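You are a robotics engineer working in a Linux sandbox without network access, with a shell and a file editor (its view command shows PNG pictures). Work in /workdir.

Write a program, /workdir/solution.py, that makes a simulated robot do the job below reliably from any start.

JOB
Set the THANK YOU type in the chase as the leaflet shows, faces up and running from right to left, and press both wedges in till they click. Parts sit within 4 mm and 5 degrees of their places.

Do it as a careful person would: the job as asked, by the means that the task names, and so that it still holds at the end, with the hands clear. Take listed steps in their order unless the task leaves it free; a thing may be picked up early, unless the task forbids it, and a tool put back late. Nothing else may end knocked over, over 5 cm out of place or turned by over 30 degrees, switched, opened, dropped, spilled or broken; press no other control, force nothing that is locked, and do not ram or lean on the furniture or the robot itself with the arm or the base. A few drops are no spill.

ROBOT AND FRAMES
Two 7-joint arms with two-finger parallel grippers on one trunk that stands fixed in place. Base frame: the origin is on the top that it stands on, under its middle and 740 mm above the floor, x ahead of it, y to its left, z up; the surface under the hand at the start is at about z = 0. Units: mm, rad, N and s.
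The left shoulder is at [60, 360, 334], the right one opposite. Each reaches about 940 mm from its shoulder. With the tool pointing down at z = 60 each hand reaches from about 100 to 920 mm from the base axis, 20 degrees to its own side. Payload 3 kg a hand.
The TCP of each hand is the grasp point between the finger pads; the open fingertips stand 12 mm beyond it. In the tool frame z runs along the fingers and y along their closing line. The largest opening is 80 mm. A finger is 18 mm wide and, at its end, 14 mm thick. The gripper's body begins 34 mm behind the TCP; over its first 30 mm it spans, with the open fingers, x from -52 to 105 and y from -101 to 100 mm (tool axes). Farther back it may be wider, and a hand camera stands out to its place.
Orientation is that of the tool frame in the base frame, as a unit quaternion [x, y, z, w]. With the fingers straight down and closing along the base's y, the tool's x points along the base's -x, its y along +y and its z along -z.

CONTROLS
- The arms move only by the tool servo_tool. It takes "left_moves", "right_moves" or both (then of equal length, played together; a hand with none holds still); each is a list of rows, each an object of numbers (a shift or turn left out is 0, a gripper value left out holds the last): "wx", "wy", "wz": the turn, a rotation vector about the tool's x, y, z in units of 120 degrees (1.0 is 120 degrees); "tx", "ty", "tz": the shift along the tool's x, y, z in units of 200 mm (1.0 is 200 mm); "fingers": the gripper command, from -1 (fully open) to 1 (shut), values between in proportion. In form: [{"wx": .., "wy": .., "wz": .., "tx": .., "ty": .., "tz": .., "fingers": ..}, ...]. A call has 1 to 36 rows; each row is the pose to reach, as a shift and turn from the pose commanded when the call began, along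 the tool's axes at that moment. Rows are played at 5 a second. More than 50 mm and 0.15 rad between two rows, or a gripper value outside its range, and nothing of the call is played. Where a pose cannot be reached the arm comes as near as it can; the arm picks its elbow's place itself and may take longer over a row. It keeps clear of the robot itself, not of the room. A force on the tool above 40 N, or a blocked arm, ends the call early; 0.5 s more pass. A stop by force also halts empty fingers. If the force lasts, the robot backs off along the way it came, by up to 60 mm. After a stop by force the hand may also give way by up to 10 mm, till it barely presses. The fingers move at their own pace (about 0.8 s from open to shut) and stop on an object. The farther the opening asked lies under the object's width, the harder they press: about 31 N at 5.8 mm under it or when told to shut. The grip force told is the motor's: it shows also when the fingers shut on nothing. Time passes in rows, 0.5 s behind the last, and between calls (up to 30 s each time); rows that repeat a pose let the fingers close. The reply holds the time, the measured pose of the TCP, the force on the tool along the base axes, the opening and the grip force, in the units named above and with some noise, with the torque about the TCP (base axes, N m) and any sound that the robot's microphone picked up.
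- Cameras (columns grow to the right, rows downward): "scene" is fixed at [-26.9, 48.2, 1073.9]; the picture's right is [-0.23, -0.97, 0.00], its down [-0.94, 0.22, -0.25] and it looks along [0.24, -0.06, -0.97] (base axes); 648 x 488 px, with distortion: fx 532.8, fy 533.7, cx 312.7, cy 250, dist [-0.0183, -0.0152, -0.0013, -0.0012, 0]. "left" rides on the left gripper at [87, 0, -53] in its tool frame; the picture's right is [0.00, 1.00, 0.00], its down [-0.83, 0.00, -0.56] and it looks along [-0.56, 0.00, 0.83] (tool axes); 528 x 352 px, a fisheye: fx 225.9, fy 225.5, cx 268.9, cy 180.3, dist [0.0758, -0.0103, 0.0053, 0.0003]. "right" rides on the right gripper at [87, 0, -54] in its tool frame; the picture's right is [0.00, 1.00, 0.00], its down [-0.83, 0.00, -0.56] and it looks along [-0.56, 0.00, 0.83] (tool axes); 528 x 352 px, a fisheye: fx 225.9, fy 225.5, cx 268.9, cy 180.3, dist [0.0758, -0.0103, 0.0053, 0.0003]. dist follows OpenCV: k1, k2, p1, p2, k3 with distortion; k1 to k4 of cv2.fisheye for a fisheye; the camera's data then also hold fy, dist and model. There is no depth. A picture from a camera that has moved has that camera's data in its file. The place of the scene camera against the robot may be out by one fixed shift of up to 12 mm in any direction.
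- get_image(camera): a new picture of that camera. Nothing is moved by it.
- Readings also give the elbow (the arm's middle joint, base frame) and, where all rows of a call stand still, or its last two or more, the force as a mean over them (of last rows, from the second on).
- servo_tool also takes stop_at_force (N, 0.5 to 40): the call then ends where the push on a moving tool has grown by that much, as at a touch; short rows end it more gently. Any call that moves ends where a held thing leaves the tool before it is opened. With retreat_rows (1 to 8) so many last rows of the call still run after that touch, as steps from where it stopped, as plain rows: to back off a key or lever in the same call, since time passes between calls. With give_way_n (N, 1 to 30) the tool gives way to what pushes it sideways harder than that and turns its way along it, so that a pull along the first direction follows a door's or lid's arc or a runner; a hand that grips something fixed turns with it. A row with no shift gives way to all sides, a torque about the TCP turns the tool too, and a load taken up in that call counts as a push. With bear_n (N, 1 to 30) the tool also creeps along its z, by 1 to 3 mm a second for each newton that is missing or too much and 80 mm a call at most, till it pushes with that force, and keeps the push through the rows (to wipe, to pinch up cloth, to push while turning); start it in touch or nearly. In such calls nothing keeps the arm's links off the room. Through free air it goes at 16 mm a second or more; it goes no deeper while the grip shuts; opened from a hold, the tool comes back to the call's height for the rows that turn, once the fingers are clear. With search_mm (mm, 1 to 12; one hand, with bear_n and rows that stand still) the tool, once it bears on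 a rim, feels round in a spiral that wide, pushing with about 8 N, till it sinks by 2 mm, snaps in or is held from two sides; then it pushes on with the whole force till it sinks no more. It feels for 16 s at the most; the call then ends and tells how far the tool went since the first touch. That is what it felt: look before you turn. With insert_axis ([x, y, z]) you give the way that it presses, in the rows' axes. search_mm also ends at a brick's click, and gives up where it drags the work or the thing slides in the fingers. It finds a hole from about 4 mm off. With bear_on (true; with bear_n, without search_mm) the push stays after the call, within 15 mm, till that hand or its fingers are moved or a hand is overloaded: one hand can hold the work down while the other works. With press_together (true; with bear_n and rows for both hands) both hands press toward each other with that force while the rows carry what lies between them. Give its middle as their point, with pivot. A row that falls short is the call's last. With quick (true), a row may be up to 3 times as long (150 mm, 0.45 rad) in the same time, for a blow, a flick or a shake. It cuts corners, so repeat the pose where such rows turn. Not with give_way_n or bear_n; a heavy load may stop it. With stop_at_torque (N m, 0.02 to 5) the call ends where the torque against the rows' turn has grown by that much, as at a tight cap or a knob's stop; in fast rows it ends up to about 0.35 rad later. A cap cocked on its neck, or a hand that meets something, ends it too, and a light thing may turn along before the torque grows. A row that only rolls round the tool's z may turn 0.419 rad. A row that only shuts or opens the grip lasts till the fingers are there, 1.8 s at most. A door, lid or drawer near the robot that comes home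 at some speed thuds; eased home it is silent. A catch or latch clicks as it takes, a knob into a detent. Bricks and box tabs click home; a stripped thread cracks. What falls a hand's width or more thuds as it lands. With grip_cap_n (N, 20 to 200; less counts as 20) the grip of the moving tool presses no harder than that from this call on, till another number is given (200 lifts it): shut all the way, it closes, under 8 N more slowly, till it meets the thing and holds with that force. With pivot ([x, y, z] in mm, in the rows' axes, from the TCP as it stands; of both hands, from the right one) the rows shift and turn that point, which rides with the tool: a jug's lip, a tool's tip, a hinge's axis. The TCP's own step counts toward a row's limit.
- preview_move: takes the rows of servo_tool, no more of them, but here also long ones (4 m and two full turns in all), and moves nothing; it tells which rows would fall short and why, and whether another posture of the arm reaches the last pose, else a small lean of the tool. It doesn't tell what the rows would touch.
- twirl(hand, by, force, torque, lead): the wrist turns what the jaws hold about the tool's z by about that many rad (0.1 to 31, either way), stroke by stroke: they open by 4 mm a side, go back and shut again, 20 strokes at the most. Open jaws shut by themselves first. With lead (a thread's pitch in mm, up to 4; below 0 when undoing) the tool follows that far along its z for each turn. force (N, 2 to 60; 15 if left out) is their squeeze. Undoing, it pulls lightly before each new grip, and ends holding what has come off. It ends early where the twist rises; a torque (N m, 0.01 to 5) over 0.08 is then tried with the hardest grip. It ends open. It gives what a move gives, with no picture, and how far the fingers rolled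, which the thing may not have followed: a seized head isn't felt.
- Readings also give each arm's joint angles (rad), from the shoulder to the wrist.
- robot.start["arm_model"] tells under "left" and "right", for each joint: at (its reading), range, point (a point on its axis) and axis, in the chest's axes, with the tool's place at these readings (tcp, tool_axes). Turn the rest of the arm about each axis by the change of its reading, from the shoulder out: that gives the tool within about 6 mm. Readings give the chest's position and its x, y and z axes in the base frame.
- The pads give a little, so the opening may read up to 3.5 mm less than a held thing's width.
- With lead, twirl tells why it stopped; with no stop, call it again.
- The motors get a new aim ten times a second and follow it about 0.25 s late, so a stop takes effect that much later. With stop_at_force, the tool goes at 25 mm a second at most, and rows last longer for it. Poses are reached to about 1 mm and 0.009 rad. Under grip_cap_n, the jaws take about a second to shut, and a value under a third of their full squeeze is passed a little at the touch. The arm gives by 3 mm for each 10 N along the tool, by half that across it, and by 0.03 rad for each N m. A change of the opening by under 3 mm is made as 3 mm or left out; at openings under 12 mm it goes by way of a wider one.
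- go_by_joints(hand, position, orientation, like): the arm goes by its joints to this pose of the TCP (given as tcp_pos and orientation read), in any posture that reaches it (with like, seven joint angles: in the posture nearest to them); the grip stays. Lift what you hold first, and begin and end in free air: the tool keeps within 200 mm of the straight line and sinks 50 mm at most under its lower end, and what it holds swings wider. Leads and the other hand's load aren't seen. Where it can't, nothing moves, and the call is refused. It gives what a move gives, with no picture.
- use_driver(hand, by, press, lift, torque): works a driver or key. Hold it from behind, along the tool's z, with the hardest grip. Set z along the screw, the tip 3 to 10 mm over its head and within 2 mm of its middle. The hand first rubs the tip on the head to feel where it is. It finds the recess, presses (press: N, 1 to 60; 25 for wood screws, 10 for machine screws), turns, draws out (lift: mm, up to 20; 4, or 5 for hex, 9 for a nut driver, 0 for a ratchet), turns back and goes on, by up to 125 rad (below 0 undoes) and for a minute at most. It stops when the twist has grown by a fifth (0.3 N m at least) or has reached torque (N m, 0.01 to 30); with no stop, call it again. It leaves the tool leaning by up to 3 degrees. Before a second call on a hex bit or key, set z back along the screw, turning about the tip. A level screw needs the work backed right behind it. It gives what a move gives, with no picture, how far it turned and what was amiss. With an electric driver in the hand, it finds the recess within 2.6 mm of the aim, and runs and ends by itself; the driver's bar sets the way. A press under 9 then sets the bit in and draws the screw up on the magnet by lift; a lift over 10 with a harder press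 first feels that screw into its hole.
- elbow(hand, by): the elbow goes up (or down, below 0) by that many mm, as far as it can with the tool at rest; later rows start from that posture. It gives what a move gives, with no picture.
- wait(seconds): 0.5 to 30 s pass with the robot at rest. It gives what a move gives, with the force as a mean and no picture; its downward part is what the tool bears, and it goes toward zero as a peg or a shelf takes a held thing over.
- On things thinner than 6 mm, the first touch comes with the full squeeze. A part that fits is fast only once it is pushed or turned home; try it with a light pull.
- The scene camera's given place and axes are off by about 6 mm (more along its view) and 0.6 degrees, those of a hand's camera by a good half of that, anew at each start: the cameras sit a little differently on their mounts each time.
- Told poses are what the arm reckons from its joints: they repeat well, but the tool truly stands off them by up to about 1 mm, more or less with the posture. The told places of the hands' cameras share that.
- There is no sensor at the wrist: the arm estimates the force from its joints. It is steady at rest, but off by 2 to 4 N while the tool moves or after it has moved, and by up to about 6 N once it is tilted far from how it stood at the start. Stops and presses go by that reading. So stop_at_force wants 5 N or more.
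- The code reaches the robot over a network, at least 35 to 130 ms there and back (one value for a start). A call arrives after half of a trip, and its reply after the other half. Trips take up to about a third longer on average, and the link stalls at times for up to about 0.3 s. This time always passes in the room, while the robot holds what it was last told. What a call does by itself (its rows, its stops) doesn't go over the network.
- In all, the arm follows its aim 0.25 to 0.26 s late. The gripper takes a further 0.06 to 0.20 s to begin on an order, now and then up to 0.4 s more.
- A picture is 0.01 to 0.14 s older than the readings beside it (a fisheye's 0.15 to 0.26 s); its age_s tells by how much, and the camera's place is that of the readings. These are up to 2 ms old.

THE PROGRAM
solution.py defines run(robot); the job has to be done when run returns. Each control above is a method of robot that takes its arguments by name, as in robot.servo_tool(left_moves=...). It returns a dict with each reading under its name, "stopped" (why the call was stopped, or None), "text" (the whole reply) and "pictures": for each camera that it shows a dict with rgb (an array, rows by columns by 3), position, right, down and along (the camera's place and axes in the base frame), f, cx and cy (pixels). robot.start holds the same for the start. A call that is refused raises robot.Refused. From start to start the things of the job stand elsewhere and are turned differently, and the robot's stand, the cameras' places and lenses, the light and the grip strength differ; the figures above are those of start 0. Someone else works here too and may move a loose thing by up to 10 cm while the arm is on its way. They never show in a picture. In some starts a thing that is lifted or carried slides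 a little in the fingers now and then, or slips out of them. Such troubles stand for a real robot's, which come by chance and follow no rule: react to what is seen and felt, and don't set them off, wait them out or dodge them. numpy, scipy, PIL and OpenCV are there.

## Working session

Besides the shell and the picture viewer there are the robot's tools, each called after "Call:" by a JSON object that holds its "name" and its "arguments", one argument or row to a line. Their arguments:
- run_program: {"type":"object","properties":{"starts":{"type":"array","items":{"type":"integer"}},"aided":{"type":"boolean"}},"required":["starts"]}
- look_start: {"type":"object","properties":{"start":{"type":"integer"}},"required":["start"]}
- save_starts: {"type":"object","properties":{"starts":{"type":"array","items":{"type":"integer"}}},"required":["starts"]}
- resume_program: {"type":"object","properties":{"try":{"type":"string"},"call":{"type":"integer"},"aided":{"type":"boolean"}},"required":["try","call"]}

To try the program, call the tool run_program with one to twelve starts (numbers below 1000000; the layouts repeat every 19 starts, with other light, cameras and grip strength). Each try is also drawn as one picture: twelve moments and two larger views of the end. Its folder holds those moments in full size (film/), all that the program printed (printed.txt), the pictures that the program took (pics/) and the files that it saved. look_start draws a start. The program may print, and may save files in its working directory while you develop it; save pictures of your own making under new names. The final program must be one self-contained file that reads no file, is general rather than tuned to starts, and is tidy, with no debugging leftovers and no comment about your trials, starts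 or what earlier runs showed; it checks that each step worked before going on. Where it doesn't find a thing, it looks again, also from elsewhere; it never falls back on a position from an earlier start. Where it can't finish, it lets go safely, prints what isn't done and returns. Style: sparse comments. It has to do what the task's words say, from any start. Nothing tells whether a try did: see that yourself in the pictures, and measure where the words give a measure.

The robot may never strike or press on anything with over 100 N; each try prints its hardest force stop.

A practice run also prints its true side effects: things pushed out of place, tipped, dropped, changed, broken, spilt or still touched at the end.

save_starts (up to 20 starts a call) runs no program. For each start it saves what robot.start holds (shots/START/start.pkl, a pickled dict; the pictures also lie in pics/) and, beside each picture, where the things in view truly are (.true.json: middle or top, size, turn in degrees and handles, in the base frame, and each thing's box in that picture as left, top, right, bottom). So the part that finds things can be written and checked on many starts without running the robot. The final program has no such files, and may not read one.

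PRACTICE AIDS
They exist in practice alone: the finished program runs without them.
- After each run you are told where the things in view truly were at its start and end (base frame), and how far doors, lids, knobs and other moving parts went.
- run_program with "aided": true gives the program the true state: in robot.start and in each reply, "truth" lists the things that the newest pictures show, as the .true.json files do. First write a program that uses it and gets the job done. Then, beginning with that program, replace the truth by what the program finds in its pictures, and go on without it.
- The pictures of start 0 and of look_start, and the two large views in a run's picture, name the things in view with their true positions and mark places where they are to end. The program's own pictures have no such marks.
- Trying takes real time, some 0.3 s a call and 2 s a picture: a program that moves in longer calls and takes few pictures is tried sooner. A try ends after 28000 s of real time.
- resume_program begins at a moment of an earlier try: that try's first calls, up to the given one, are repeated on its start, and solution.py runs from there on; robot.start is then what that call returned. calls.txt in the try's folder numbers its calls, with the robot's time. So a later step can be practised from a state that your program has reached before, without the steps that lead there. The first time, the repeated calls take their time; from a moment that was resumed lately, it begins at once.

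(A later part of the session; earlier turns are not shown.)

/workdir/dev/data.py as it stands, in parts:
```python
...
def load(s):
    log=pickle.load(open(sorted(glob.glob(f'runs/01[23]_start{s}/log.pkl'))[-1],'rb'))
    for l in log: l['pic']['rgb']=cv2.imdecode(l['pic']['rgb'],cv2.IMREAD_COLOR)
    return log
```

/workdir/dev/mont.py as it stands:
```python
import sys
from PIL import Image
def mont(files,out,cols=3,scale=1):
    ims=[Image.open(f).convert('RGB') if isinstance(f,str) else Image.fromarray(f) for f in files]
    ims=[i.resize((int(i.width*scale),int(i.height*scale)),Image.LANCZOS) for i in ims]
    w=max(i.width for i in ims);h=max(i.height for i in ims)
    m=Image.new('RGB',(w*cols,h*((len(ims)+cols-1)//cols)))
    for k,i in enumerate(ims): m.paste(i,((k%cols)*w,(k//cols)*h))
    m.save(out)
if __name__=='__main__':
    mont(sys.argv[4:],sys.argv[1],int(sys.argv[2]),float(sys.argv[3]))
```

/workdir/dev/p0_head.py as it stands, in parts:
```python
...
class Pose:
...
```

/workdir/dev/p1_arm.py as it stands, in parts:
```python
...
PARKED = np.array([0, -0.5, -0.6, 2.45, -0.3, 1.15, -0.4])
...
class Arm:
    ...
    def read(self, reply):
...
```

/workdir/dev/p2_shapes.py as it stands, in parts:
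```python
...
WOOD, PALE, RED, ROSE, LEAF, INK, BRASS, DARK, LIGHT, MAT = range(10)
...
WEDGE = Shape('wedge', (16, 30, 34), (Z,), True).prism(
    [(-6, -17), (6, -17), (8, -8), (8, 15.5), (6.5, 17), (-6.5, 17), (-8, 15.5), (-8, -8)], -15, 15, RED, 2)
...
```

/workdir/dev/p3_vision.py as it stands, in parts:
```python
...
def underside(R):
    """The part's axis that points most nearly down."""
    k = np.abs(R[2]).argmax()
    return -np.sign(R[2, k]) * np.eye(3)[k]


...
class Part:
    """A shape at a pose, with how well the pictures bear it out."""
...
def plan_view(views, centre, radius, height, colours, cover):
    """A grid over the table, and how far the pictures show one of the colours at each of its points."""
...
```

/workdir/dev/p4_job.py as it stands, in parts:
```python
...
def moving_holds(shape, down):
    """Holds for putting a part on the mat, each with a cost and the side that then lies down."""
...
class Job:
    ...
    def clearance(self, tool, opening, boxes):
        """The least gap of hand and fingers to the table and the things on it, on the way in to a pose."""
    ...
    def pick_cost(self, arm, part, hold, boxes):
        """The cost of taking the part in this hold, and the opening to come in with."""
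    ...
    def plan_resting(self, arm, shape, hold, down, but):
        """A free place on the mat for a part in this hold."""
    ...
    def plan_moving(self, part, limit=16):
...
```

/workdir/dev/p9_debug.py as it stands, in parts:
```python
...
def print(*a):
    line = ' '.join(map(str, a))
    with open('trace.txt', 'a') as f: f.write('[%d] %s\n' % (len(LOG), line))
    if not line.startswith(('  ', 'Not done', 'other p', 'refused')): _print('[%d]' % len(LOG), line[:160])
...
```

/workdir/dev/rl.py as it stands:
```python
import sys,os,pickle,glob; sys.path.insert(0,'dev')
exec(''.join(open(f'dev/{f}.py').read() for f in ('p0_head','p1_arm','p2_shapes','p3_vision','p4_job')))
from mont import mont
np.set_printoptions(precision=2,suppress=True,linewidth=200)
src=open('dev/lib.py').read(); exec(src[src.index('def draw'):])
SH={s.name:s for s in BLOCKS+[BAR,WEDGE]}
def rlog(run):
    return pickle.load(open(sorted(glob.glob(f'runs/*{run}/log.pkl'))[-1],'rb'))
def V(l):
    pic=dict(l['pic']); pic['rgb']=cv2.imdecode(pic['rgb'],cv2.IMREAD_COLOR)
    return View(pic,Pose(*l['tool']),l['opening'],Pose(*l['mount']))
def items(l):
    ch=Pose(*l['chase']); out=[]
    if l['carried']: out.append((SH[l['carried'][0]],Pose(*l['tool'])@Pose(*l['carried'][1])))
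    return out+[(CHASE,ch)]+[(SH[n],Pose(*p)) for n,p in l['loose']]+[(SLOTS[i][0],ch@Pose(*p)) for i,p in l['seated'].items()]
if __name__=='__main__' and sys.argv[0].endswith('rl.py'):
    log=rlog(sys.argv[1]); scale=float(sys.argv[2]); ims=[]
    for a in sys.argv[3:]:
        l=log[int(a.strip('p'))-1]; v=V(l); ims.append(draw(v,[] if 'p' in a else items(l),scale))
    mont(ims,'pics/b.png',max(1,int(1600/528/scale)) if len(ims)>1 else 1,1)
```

```bash
cd /workdir; grep -v "chase \[" runs/020_start6/trace.txt | cut -c1-170 | awk 'NR>44 && NR<=76'; python3 dev/rl.py 020_start6 1 25 26 27 33 34 35 2>&1 | tail -3
```

```text
[63]       seat [-0.3  0.3  0.3] None [-0.7  0.7 -0.4]
[64]       sits flower [-0.6 -0.1 -0.6 -1.4  0.4  0.8] 0.77 0.61 0.70
[71]     seen bar [ 351.8 -331.1   15.9] yaw -78 tilt 0 0.97 0.90 rival 0.65 2 | true spacer bar [ 0.8 -0.1 -0.1] yaw 100 tilt 0
[71]     bar set 0.0 
[72]       pre-grasp [-0.  -0.1 -0.2] 0.97 0.57
[73]       in hand [-0.1  0.2  1.4 -0.   1.9 -0. ] 0.78 0.37
[73]       seat [-0.4  0.1  0.4] None [-1.4  0.8  0.4]
[74]       sits bar [-0.8  1.2  0.2 -0.7 -0.   0.8] 0.97 0.48 0.70
[76]     seen wedge [ 241.6 -232.5   12.2] yaw 176 tilt 90 0.94 0.89 rival 0.87 2 | true locking wedge [ 0.6 -0.5  0.2] yaw -5 tilt 90
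[76]     wedge set 14.0 move
[77]       pre-grasp [-0.1 -0.2 -0.5] 0.94 0.91
[78]       in hand [-0.3  0.1 -0.4  0.   1.2 -0. ] 0.98 0.74
[78]       put down [1. 1. 1.] stopped in row 18 (left hand): the force on the tool changed by as much as was asked; the commanded pose now lies on the row's line, as far
[80]     seen wedge [212.8  57.8   7.7] yaw -134 tilt 90 0.96 0.90 rival 0.86 2 | true locking wedge [-0.2 -0.2 -0.3] yaw 45 tilt 90
[80]     wedge set 14.0 move
[81]       pre-grasp [0.2 0.1 0.2] 0.99 0.98
[82]       in hand [-0.3  0.3  0.1  0.1  1.1 -0. ] 0.99 0.99
[82]       put down [ 0.1  0.4 -0.1] None
[84]     seen wedge [213.   58.2   8.1] yaw -135 tilt 90 0.97 0.92 rival 0.86 2 | true locking wedge [-0.  -0.8  0.1] yaw 45 tilt 90
[84]     wedge set 14.0 move
[85]       pre-grasp [0.  0.3 0.3] 0.99 0.97
[86]       in hand [-0.6  0.2 -0.1  0.1  1.2 -0. ] 0.98 0.95
[86]       put down [-0.1  0.2  0.1] stopped in row 18 (left hand): the force on the tool changed by as much as was asked; the commanded pose now lies on the row's line, 
[88]     seen wedge [212.6  58.    8. ] yaw -134 tilt 89 0.97 0.91 rival 0.87 2 | true locking wedge [-0.4  0.   0. ] yaw 45 tilt 90
[88]     wedge set 14.0 move
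[89]       pre-grasp [-0.1  0.   0.1] 0.99 0.96
[90]       in hand [-0.3  0.1 -0.1  0.1  1.1 -0.1] 0.99 0.97
[90]       put down [0.2 0.1 0.3] stopped in row 18 (left hand): the force on the tool changed by as much as was asked; the commanded pose now lies on the row's line, as 
[92]     seen wedge [212.9  57.6   7.8] yaw -135 tilt 90 0.96 0.90 rival 0.88 2 | true locking wedge [-0.1 -0.4 -0.2] yaw 44 tilt 90
[92]     wedge set 14.0 move
[93]       pre-grasp [ 0.1  0.1 -0.2] 0.99 0.97
[94]       in hand [-0.4  0.2 -0.3 -0.   1.6 -0. ] 0.99 0.91
```

View /workdir/runs/020_start6/film.png

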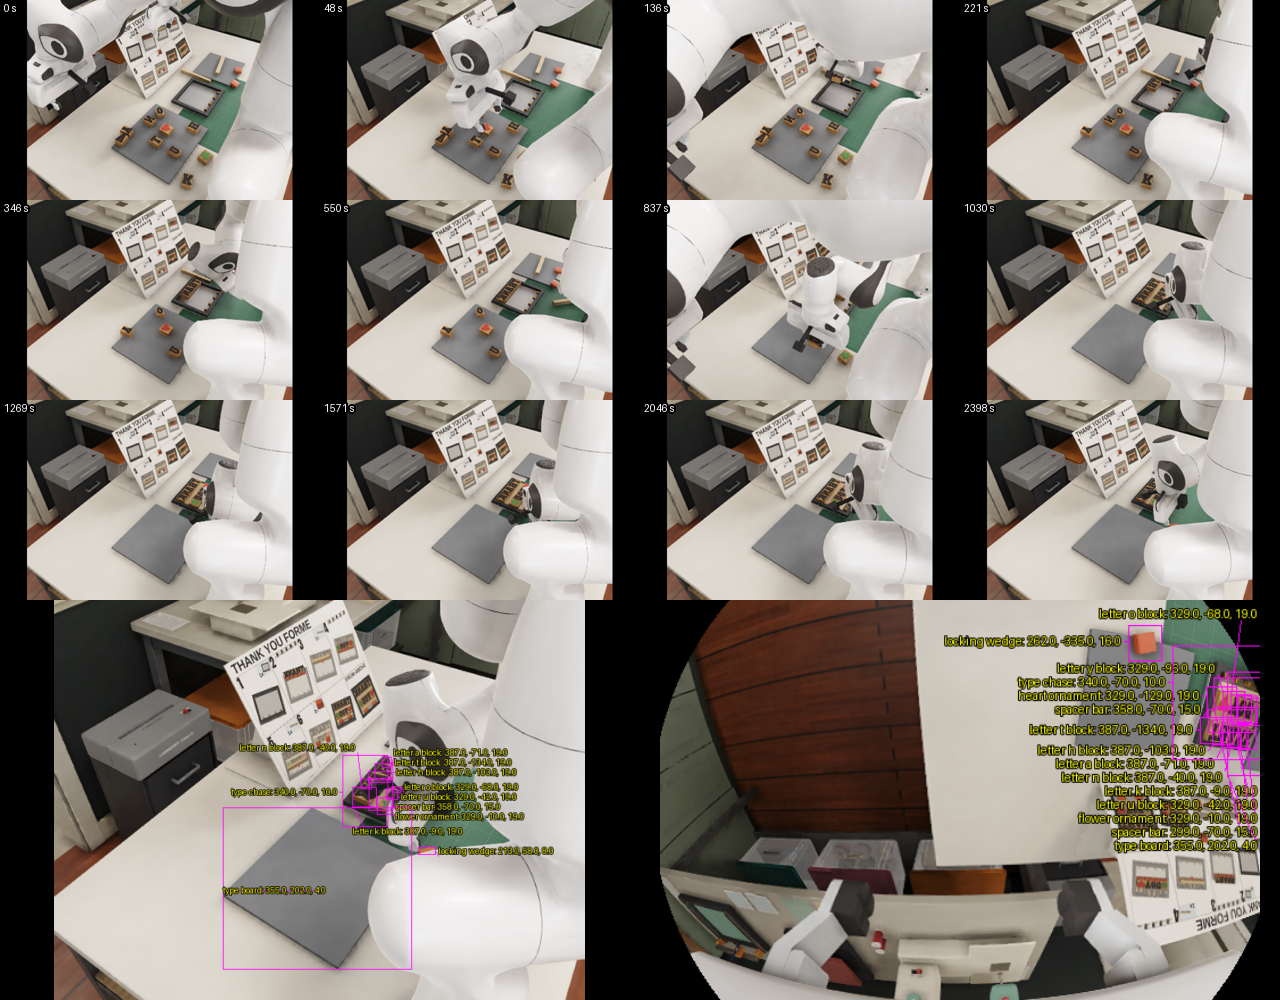

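```bash
cd /workdir; cat dev/t19.py; cat dev/rl.py; for f in t12 t14 t15 t18 t20; do echo "== $f"; head -c 900 dev/$f.py; done; nproc
```

```text
exec(open('dev/rl.py').read())
VERBOSE=1
log=rlog(sys.argv[1]); a,b=int(sys.argv[2]),int(sys.argv[3]); l=log[b-1]
vs=[V(x) for x in log[a-1:b]]; ch=Pose(*l['chase'])
job=Job.__new__(Job); job.chase=ch; job.tall=[(Pose(*p),h) for p,h in l['tall']]; job.seated=set(l['seated']); job.loose=[]
job.update(vs,ch.p,650)
print([(p.shape.name,p.pose.p.round().tolist()) for p in job.loose])
grid,c=plan_view(vs,ch.p,650,18,slice(INK),job.fixed_cover()); h=ndimage.gaussian_filter(c,2.2)
cv2.imwrite('pics/b.png',cv2.resize(np.uint8(np.hstack([c,h])[::-1,::-1][60:240]*255),None,fx=2,fy=2))
import sys,os,pickle,glob; sys.path.insert(0,'dev')
exec(''.join(open(f'dev/{f}.py').read() for f in ('p0_head','p1_arm','p2_shapes','p3_vision','p4_job')))
from mont import mont
np.set_printoptions(precision=2,suppress=True,linewidth=200)
src=open('dev/lib.py').read(); exec(src[src.index('def draw'):])
SH={s.name:s for s in BLOCKS+[BAR,WEDGE]}
def rlog(run):
    return pickle.load(open(sorted(glob.glob(f'runs/*{run}/log.pkl'))[-1],'rb'))
def V(l):
    pic=dict(l['pic']); pic['rgb']=cv2.imdecode(pic['rgb'],cv2.IMREAD_COLOR)
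    return View(pic,Pose(*l['tool']),l['opening'],Pose(*l['mount']))
def items(l):
    ch=Pose(*l['chase']); out=[]
    if l['carried']: out.append((SH[l['carried'][0]],Pose(*l['tool'])@Pose(*l['carried'][1])))
    return out+[(CHASE,ch)]+[(SH[n],Pose(*p)) for n,p in l['loose']]+[(SLOTS[i][0],ch@Pose(*p)) for i,p in l['seated'].items()]
if __name__=='__main__' and sys.argv[0].endswith('rl.py'):
    log=rlog(sys.argv[1]); scale=float(sys.argv[2]); ims=[]
    for a in sys.argv[3:]:
        l=log[int(a.strip('p'))-1]; v=V(l); ims.append(draw(v,[] if 'p' in a else items(l),scale))
    mont(ims,'pics/b.png',max(1,int(1600/528/scale)) if len(ims)>1 else 1,1)
== t12
exec(open('dev/lib.py').read())
cal=pickle.load(open('dev/cal.pkl','rb')); ims=[]
for s in (2,11,14,17):
    log=load(s)
    V=[view(l,Pose(*cal[s,l['side']][:2])) for l in log if l['tag']=='survey']
    xs=np.arange(760,-40,-2.); ys=np.arange(720,-720,-2.)
    G=np.stack([*np.meshgrid(xs,ys,indexing='ij'),np.full((len(xs),len(ys)),0.)],-1)
    acc=0;w=1e-9
    for v in V:
        uv=v.project(G); c=(sample(v.clear,uv)*(300/np.linalg.norm(G-v.eye.p,axis=-1))**6)[...,None]
        acc=acc+c*sample(v.rgb,uv); w=w+c
    im=np.uint8(acc/w).copy()
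    for y in range(-700,701,100): cv2.putText(im,str(y),(int((720-y)/2)-8,10),0,.35,(255,0,0)); cv2.line(im,(int((720-y)/2),10),(int((720-y)/2),16),(255,0,0))
    for x in range(0,701,100): cv2.putText(im,'-'+str(x),(0,int((760-x)/2)+3),0,.35,(255,0,0))
    ims.append(im)
mont(ims,'pics/b.png',2,1)
== t14
exec(open('dev/lib.py').read())
cal=pickle.load(open('dev/cal.pkl','rb'))
ims=[]
for s,key in ((17,'bar[406'),(11,'bar[365')):
    log=load(s); ls=[l for l in log if key in l['tag']]
    V=[view(l,Pose(*cal[s,l['side']][:2])) for l in ls]
    for v in V[:2]:
        ims.append(np.uint8(np.dstack([v.maps[PALE],v.maps[WOOD],v.light*.6]).clip(0,1)*255))
mont(ims,'pics/a.png',4,.6)
ims=[]
for s,key in ((14,'wedge[223'),(11,'wedge[246'),(2,'wedge[299'),(8,'wedge[295')):
    log=load(s); ls=[l for l in log if key in l['tag']]; c=eval(ls[0]['tag'][13:])
    V=[view(l,Pose(*cal[s,l['side']][:2])) for l in ls]
    p=identify(V,np.array(c),USUAL[-1:],[])[0]
    for v in V:
        print(p.pose.inv()(v.eye.p))
        ims+=[draw(v,[(WEDGE,p.pose+500*Z)][:0]+[(Shape('',(1,1,1)),p.pose)],3.6,125),draw(v,[(WEDGE,p.pose)],3.6,125)]
mont(ims,'pics/b.png',6,1)
mont(['pics/a.png'],'pics/a.png',1,1)
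from P== t15
exec(open('dev/lib.py').read())
cal=pickle.load(open('dev/cal.pkl','rb'))
def huetint(rgb):
    log = np.log(cv2.GaussianBlur(rgb, (0, 0), 0.6) + 6)
    u, v = log[..., 0] - log[..., 1], log[..., 1] - log[..., 2]
    grey = (np.abs(u) < 0.22) & (np.abs(v) < 0.22) & (rgb.max(-1) < 250) & (rgb.min(-1) > 25)
    white = grey & (log[..., 1] >= np.percentile(log[..., 1][grey], 55))
    return np.dstack([u - np.median(u[white]), v - np.median(v[white]), np.exp(log.max(-1) - np.median(log.max(-1)[white]))])
SH={s.name:s for s in BLOCKS+[BAR,WEDGE]}
D={}
for s in STARTS:
    log=load(s)
    for tag in sorted({l['tag'] for l in log if '[' in l['tag']}):
        name=tag.split('[')[0]; ls=[l for l in log if l['tag']==tag]; c=eval(tag[len(name):])
        T=[t for t in truths(ls) if t['name']==name and t['centre']==c]
        if not T or (T[0]['tilt']!=(90 if 'wedge' in name else 0)): continue
    == t18
exec(open('dev/rl.py').read())
class Rb: pass
rb=Rb(); rb.start=pickle.load(open('shots/2/start.pkl','rb'))
L,R_=Arm(rb,'left'),Arm(rb,'right'); L.other,R_.other=R_,L
for a,q,p in ((R_,[.9,.3,.5,2.3,-.5,1.1,-3.5],[187.4,65.8,129.6]),(R_,[.8,.4,.6,2.2,-.7,1.2,-3.4],[190,68.7,111.8]),(R_,[.8,.5,.7,2.2,-.8,1.3,-3.4],[192,80,99]),(R_,[.9,.5,.6,2.2,-.8,1.2,-3.4],[191,74,105]),(L,[1.3,.5,.1,2,0,.9,-3],[179.8,-184.2,89.6]),(L,[1.3,.4,.1,2,0,1,-3],[179,-184,140])):
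    q=np.array(q); t=a.tool(q); q=a.inverse(Pose(p,t.R),q[None])[0]
    balls,r=a.links(q); t=a.tool(q[0])
    g=box_gap(balls[0],POST)-r; h=box_gap(t(HAND_SKIN),POST)
    far,fr=a.other.links(PARKED)
    print(a.side,t.p,'z',t.R[:,2],'x',t.R[:,0],'post: ball',g.argmin(),g.min().round(),balls[0][g.argmin()],'hand',h.min().round(),'other arm',(np.linalg.norm(balls[0][:,None]-far[0],axis=-1)-r[:,None]-fr).min().round(), 'own col', (a.co== t20
exec(open('dev/rl.py').read())
log=rlog('019_start15'); ims=[]
for a,b in ((118,120),(127,129)):
    vs=[V(x) for x in log[a-1:b]]
    t=[t for t in log[a]['truth'] if 'wedge' in t['name'] and t['centre'][0]<250][0]
    true=Pose(t['centre'],turn(Z,t['yaw']+90))
    p=Part(WEDGE,fit(WEDGE,true,vs[:2],(),(4,3,2,1.5),FLAT),vs[:2]); print('flat',p.pose.offset_from(true),int(p.merit),int(p.gain),'%.2f %.2f'%(p.share,p.sharp))
    for q in identify(vs[:2],true.p,USUAL,[])[:3]: print('   ',q.pose.offset_from(true),int(q.merit),int(q.gain),'%.2f %.2f'%(q.share,q.sharp))
    ims+=[draw(v,[(WEDGE,p.pose)],5,170) for v in vs]
mont(ims[:4],'pics/b.png',4,1)
2
```

```bash
cd /workdir; cat > dev/sim.py <<'E'
exec(open('dev/rl.py').read())
class Rb: pass
def mkjob(run,n):
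    """job state as at picture n"""
    log=rlog(run); l=log[n-1]
    rb=Rb(); rb.start=pickle.load(open('shots/2/start.pkl','rb')); job=Job(rb)
    job.chase=Pose(*l['chase']); job.tall=[(Pose(*p),h) for p,h in l['tall']]; job.seated=set(l['seated'])
    job.loose=[Part(SH[nm],Pose(*p)) for nm,p in l['loose']]
    first=next(i for i,x in enumerate(log) if x['loose'])
    views=[V(x) for x in log[max(0,first-14):first]]
    grid, green = plan_view(views, job.chase.p, 320, 0, slice(MAT, None), job.tall)
    job.mat = grid, ndimage.minimum_filter(ndimage.gaussian_filter(green, 1.5), 3) > 0.5
    for a in job.arms:
        a.q=PARKED.copy()
        if a.side==l['side']: job.arm=a; a.q=l['q']
        a.pose=a.aim=a.tool(a.q)
    return job,log
E
cat > dev/t21.py <<'E'
exec(open('dev/sim.py').read())
job,log=mkjob('020_start6',81)
cv2.imwrite('pics/b.png',cv2.resize(np.uint8(job.mat[1][::-1,::-1]*255),None,fx=4,fy=4,interpolation=0))
part=min(job.loose,key=lambda p:np.linalg.norm(p.pose.p-(213,58,8))); print(part.pose.p,part.pose.R, underside(part.pose.R))
boxes=job.boxes(part)
for cost,hold,down in moving_holds(WEDGE,underside(part.pose.R)):
    if down@underside(part.pose.R)>.5: continue
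    tool=part.pose@hold
    print('%.1f'%cost,hold.p,hold.R[:,2],'clear %.1f'%job.clearance(tool,37,boxes),[round(job.pick_cost(a,part,hold,boxes)[0],1) for a in job.arms],[round(job.plan_resting(a,WEDGE,hold,down,part)[0],1) for a in job.arms])
t=time.time(); c,m=job.plan_moving(part); print(c,m[0].side,m[1].R[:,2],m[3].p,time.time()-t)
E
python3 dev/t21.py
```

```text
[212.78  57.75   7.72] [[-0.01  0.7   0.71]
 [-0.    0.71 -0.7 ]
 [-1.   -0.01 -0.  ]] [1. 0. 0.]
0.2 [-9.35 -0.    7.64] [ 0.71  0.   -0.71] clear -5.3 [inf, inf] [12.0, 12.0]
0.5 [-9.35 -0.   12.74] [ 0.71  0.   -0.71] clear -6.4 [inf, inf] [12.0, 12.0]
0.2 [-9.11 -0.    8.  ] [ 0.64  0.   -0.77] clear -6.6 [inf, inf] [12.0, 12.0]
0.5 [-9.11 -0.   13.1 ] [ 0.64  0.   -0.77] clear -6.2 [inf, inf] [np.float64(1.9), np.float64(3.8)]
0.2 [-8.76 -0.    8.31] [ 0.57  0.   -0.82] clear -8.0 [inf, inf] [np.float64(2.3), np.float64(4.1)]
0.5 [-8.76 -0.   13.41] [ 0.57  0.   -0.82] clear -8.0 [inf, inf] [np.float64(1.4), np.float64(1.5)]
0.2 [-8.29 -0.    8.6 ] [ 0.5   0.   -0.87] clear -14.0 [inf, inf] [np.float64(1.2), np.float64(1.5)]
0.5 [-8.29 -0.   13.7 ] [ 0.5   0.   -0.87] clear -14.0 [inf, inf] [np.float64(1.2), np.float64(1.5)]
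0.4 [-12.85  -0.     7.64] [ 0.71  0.   -0.71] clear -5.3 [inf, inf] [12.0, 12.0]
0.7 [-12.85  -0.    12.74] [ 0.71  0.   -0.71] clear -5.1 [inf, inf] [12.0, 12.0]
0.4 [-12.61  -0.     8.  ] [ 0.64  0.   -0.77] clear -5.0 [inf, inf] [12.0, 12.0]
0.7 [-12.61  -0.    13.1 ] [ 0.64  0.   -0.77] clear -6.8 [inf, inf] [np.float64(1.5), np.float64(5.3)]
0.4 [-12.26  -0.     8.31] [ 0.57  0.   -0.82] clear -6.9 [inf, inf] [np.float64(1.9), np.float64(3.8)]
0.7 [-12.26  -0.    13.41] [ 0.57  0.   -0.82] clear -6.5 [inf, inf] [np.float64(1.6), np.float64(1.5)]
0.4 [-11.79  -0.     8.6 ] [ 0.5   0.   -0.87] clear -10.5 [inf, inf] [np.float64(1.2), np.float64(1.5)]
0.7 [-11.79  -0.    13.7 ] [ 0.5   0.   -0.87] clear -10.5 [inf, inf] [np.float64(1.2), np.float64(1.5)]
1.2 [-16.85  -0.     7.64] [ 0.71  0.   -0.71] clear -1.3 [inf, inf] [12.0, 12.0]
1.5 [-16.85  -0.    12.74] [ 0.71  0.   -0.71] clear -1.3 [inf, inf] [12.0, 12.0]
1.2 [-16.61  -0.     8.  ] [ 0.64  0.   -0.77] clear -5.0 [inf, inf] [12.0, 12.0]
1.5 [-16.61  -0.    13.1 ] [ 0.64  0.   -0.77] clear -6.7 [inf, inf] [12.0, np.float64(5.5)]
1.2 [-16.26  -0.     8.31] [ 0.57  0.   -0.82] clear -6.4 [inf, inf] [np.float64(3.7), np.float64(5.3)]
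1.5 [-16.26  -0.    13.41] [ 0.57  0.   -0.82] clear -5.8 [inf, inf] [np.float64(1.5), np.float64(1.5)]
1.2 [-15.79  -0.     8.6 ] [ 0.5   0.   -0.87] clear -6.5 [inf, inf] [np.float64(1.2), np.float64(1.5)]
1.5 [-15.79  -0.    13.7 ] [ 0.5   0.   -0.87] clear -6.5 [inf, inf] [np.float64(1.2), np.float64(1.5)]
0.2 [-9.39  0.    6.4 ] [ 0.87  0.   -0.5 ] clear -7.4 [inf, inf] [12.0, 12.0]
0.5 [-9.39  0.   11.5 ] [ 0.87  0.   -0.5 ] clear -9.9 [inf, inf] [np.float64(1.4), np.float64(2.4)]
0.2 [-9.49  0.    6.84] [ 0.82  0.   -0.57] clear -8.4 [inf, inf] [np.float64(1.4), np.float64(2.5)]
0.5 [-9.49  0.   11.94] [ 0.82  0.   -0.57] clear -8.5 [inf, inf] [np.float64(1.3), np.float64(1.6)]
0.2 [-9.48  0.    7.26] [ 0.77  0.   -0.64] clear -17.6 [inf, inf] [np.float64(1.3), np.float64(1.6)]
0.5 [-9.48  0.   12.36] [ 0.77  0.   -0.64] clear -17.6 [inf, inf] [np.float64(1.2), np.float64(1.6)]
0.2 [-9.35  0.    7.64] [ 0.71  0.   -0.71] clear -26.6 [inf, inf] [np.float64(1.2), np.float64(1.6)]
0.5 [-9.35  0.   12.74] [ 0.71  0.   -0.71] clear -26.6 [inf, inf] [np.float64(1.2), np.float64(1.4)]
0.4 [-12.89   0.     6.4 ] [ 0.87  0.   -0.5 ] clear -6.4 [inf, inf] [12.0, 12.0]
0.7 [-12.89   0.    11.5 ] [ 0.87  0.   -0.5 ] clear -7.5 [inf, inf] [np.float64(1.4), np.float64(2.4)]
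0.4 [-12.99   0.     6.84] [ 0.82  0.   -0.57] clear -8.1 [inf, inf] [np.float64(1.4), np.float64(2.5)]
0.7 [-12.99   0.    11.94] [ 0.82  0.   -0.57] clear -11.3 [inf, inf] [np.float64(1.3), np.float64(1.6)]
0.4 [-12.98   0.     7.26] [ 0.77  0.   -0.64] clear -14.1 [inf, inf] [np.float64(1.3), np.float64(1.6)]
0.7 [-12.98   0.    12.36] [ 0.77  0.   -0.64] clear -14.1 [inf, inf] [np.float64(1.2), np.float64(1.6)]
0.4 [-12.85   0.     7.64] [ 0.71  0.   -0.71] clear -23.1 [inf, inf] [np.float64(1.2), np.float64(1.6)]
0.7 [-12.85   0.    12.74] [ 0.71  0.   -0.71] clear -23.1 [inf, inf] [np.float64(1.2), np.float64(1.4)]
1.2 [-16.89   0.     6.4 ] [ 0.87  0.   -0.5 ] clear -6.5 [inf, inf] [12.0, 12.0]
1.5 [-16.89   0.    11.5 ] [ 0.87  0.   -0.5 ] clear -7.3 [inf, inf] [np.float64(1.4), np.float64(2.8)]
1.2 [-16.99   0.     6.84] [ 0.82  0.   -0.57] clear -7.3 [inf, inf] [np.float64(1.4), np.float64(2.9)]
1.5 [-16.99   0.    11.94] [ 0.82  0.   -0.57] clear -8.1 [inf, inf] [np.float64(1.3), np.float64(1.6)]
1.2 [-16.98   0.     7.26] [ 0.77  0.   -0.64] clear -10.1 [inf, inf] [np.float64(1.3), np.float64(1.7)]
1.5 [-16.98   0.    12.36] [ 0.77  0.   -0.64] clear -10.1 [inf, inf] [np.float64(1.2), np.float64(1.6)]
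1.2 [-16.85   0.     7.64] [ 0.71  0.   -0.71] clear -19.1 [inf, inf] [np.float64(1.2), np.float64(2.0)]
1.5 [-16.85   0.    12.74] [ 0.71  0.   -0.71] clear -19.1 [inf, inf] [np.float64(1.2), np.float64(1.4)]
5.385132565580841 left [1. 0. 0.] [212.13  58.13   8.  ] 1.7258899211883545
```

View /workdir/pics/b.png

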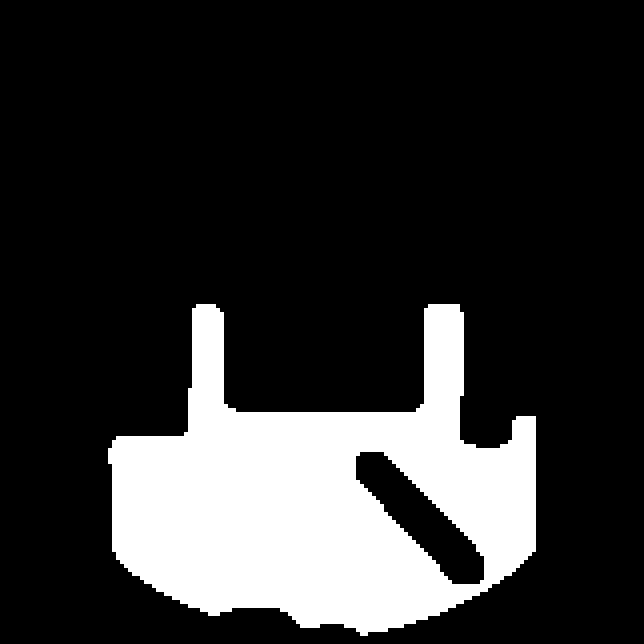

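```bash
cd /workdir; ls runs/020_start6 | head; grep -n "" runs/020_start6/calls.txt | sed -n 280,330p | cut -c1-220; python3 dev/rl.py 020_start6 1 26 27 28 34 35 36
```

```text
calls.txt
film
film.png
log.pkl
pics
printed.txt
solution.py
trace.txt
280:280 597.1 s go_by_joints
281:281 597.6 s get_image
282:282 601.1 s go_by_joints
283:283 601.6 s get_image
284:284 602.9 s servo_tool
285:285 610.4 s servo_tool
286:286 612.4 s servo_tool
287:287 613.6 s servo_tool
288:288 614.6 s go_by_joints
289:289 615.1 s get_image
290:290 617.9 s go_by_joints
291:291 620.3 s go_by_joints
292:292 620.9 s get_image
293:293 623.1 s go_by_joints
294:294 623.6 s get_image
295:295 625.7 s go_by_joints
296:296 626.2 s get_image
297:297 627.6 s go_by_joints
298:298 628.1 s get_image
299:299 632.4 s go_by_joints
300:300 632.9 s get_image
301:301 638.1 s go_by_joints
302:302 638.6 s get_image
303:303 643.7 s go_by_joints
304:304 644.3 s get_image
305:305 645.8 s servo_tool
306:306 653.2 s servo_tool
307:307 655.2 s servo_tool
308:308 656.6 s servo_tool
309:309 657.7 s go_by_joints
310:310 658.2 s get_image
311:311 661.4 s go_by_joints
312:312 664.4 s go_by_joints
313:313 664.9 s get_image
314:314 673.5 s go_by_joints
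315:315 674.0 s get_image
316:316 675.8 s servo_tool
317:317 680.2 s servo_tool
318:318 681.3 s servo_tool
319:319 683.3 s servo_tool
320:320 685.6 s go_by_joints
321:321 687.6 s servo_tool
322:322 688.2 s get_image
323:323 690.9 s servo_tool
324:324 692.4 s servo_tool
325:325 694.3 s servo_tool
326:326 695.7 s servo_tool
327:327 696.2 s get_image
328:328 698.4 s go_by_joints
329:329 698.9 s get_image
330:330 702.0 s go_by_joints
```

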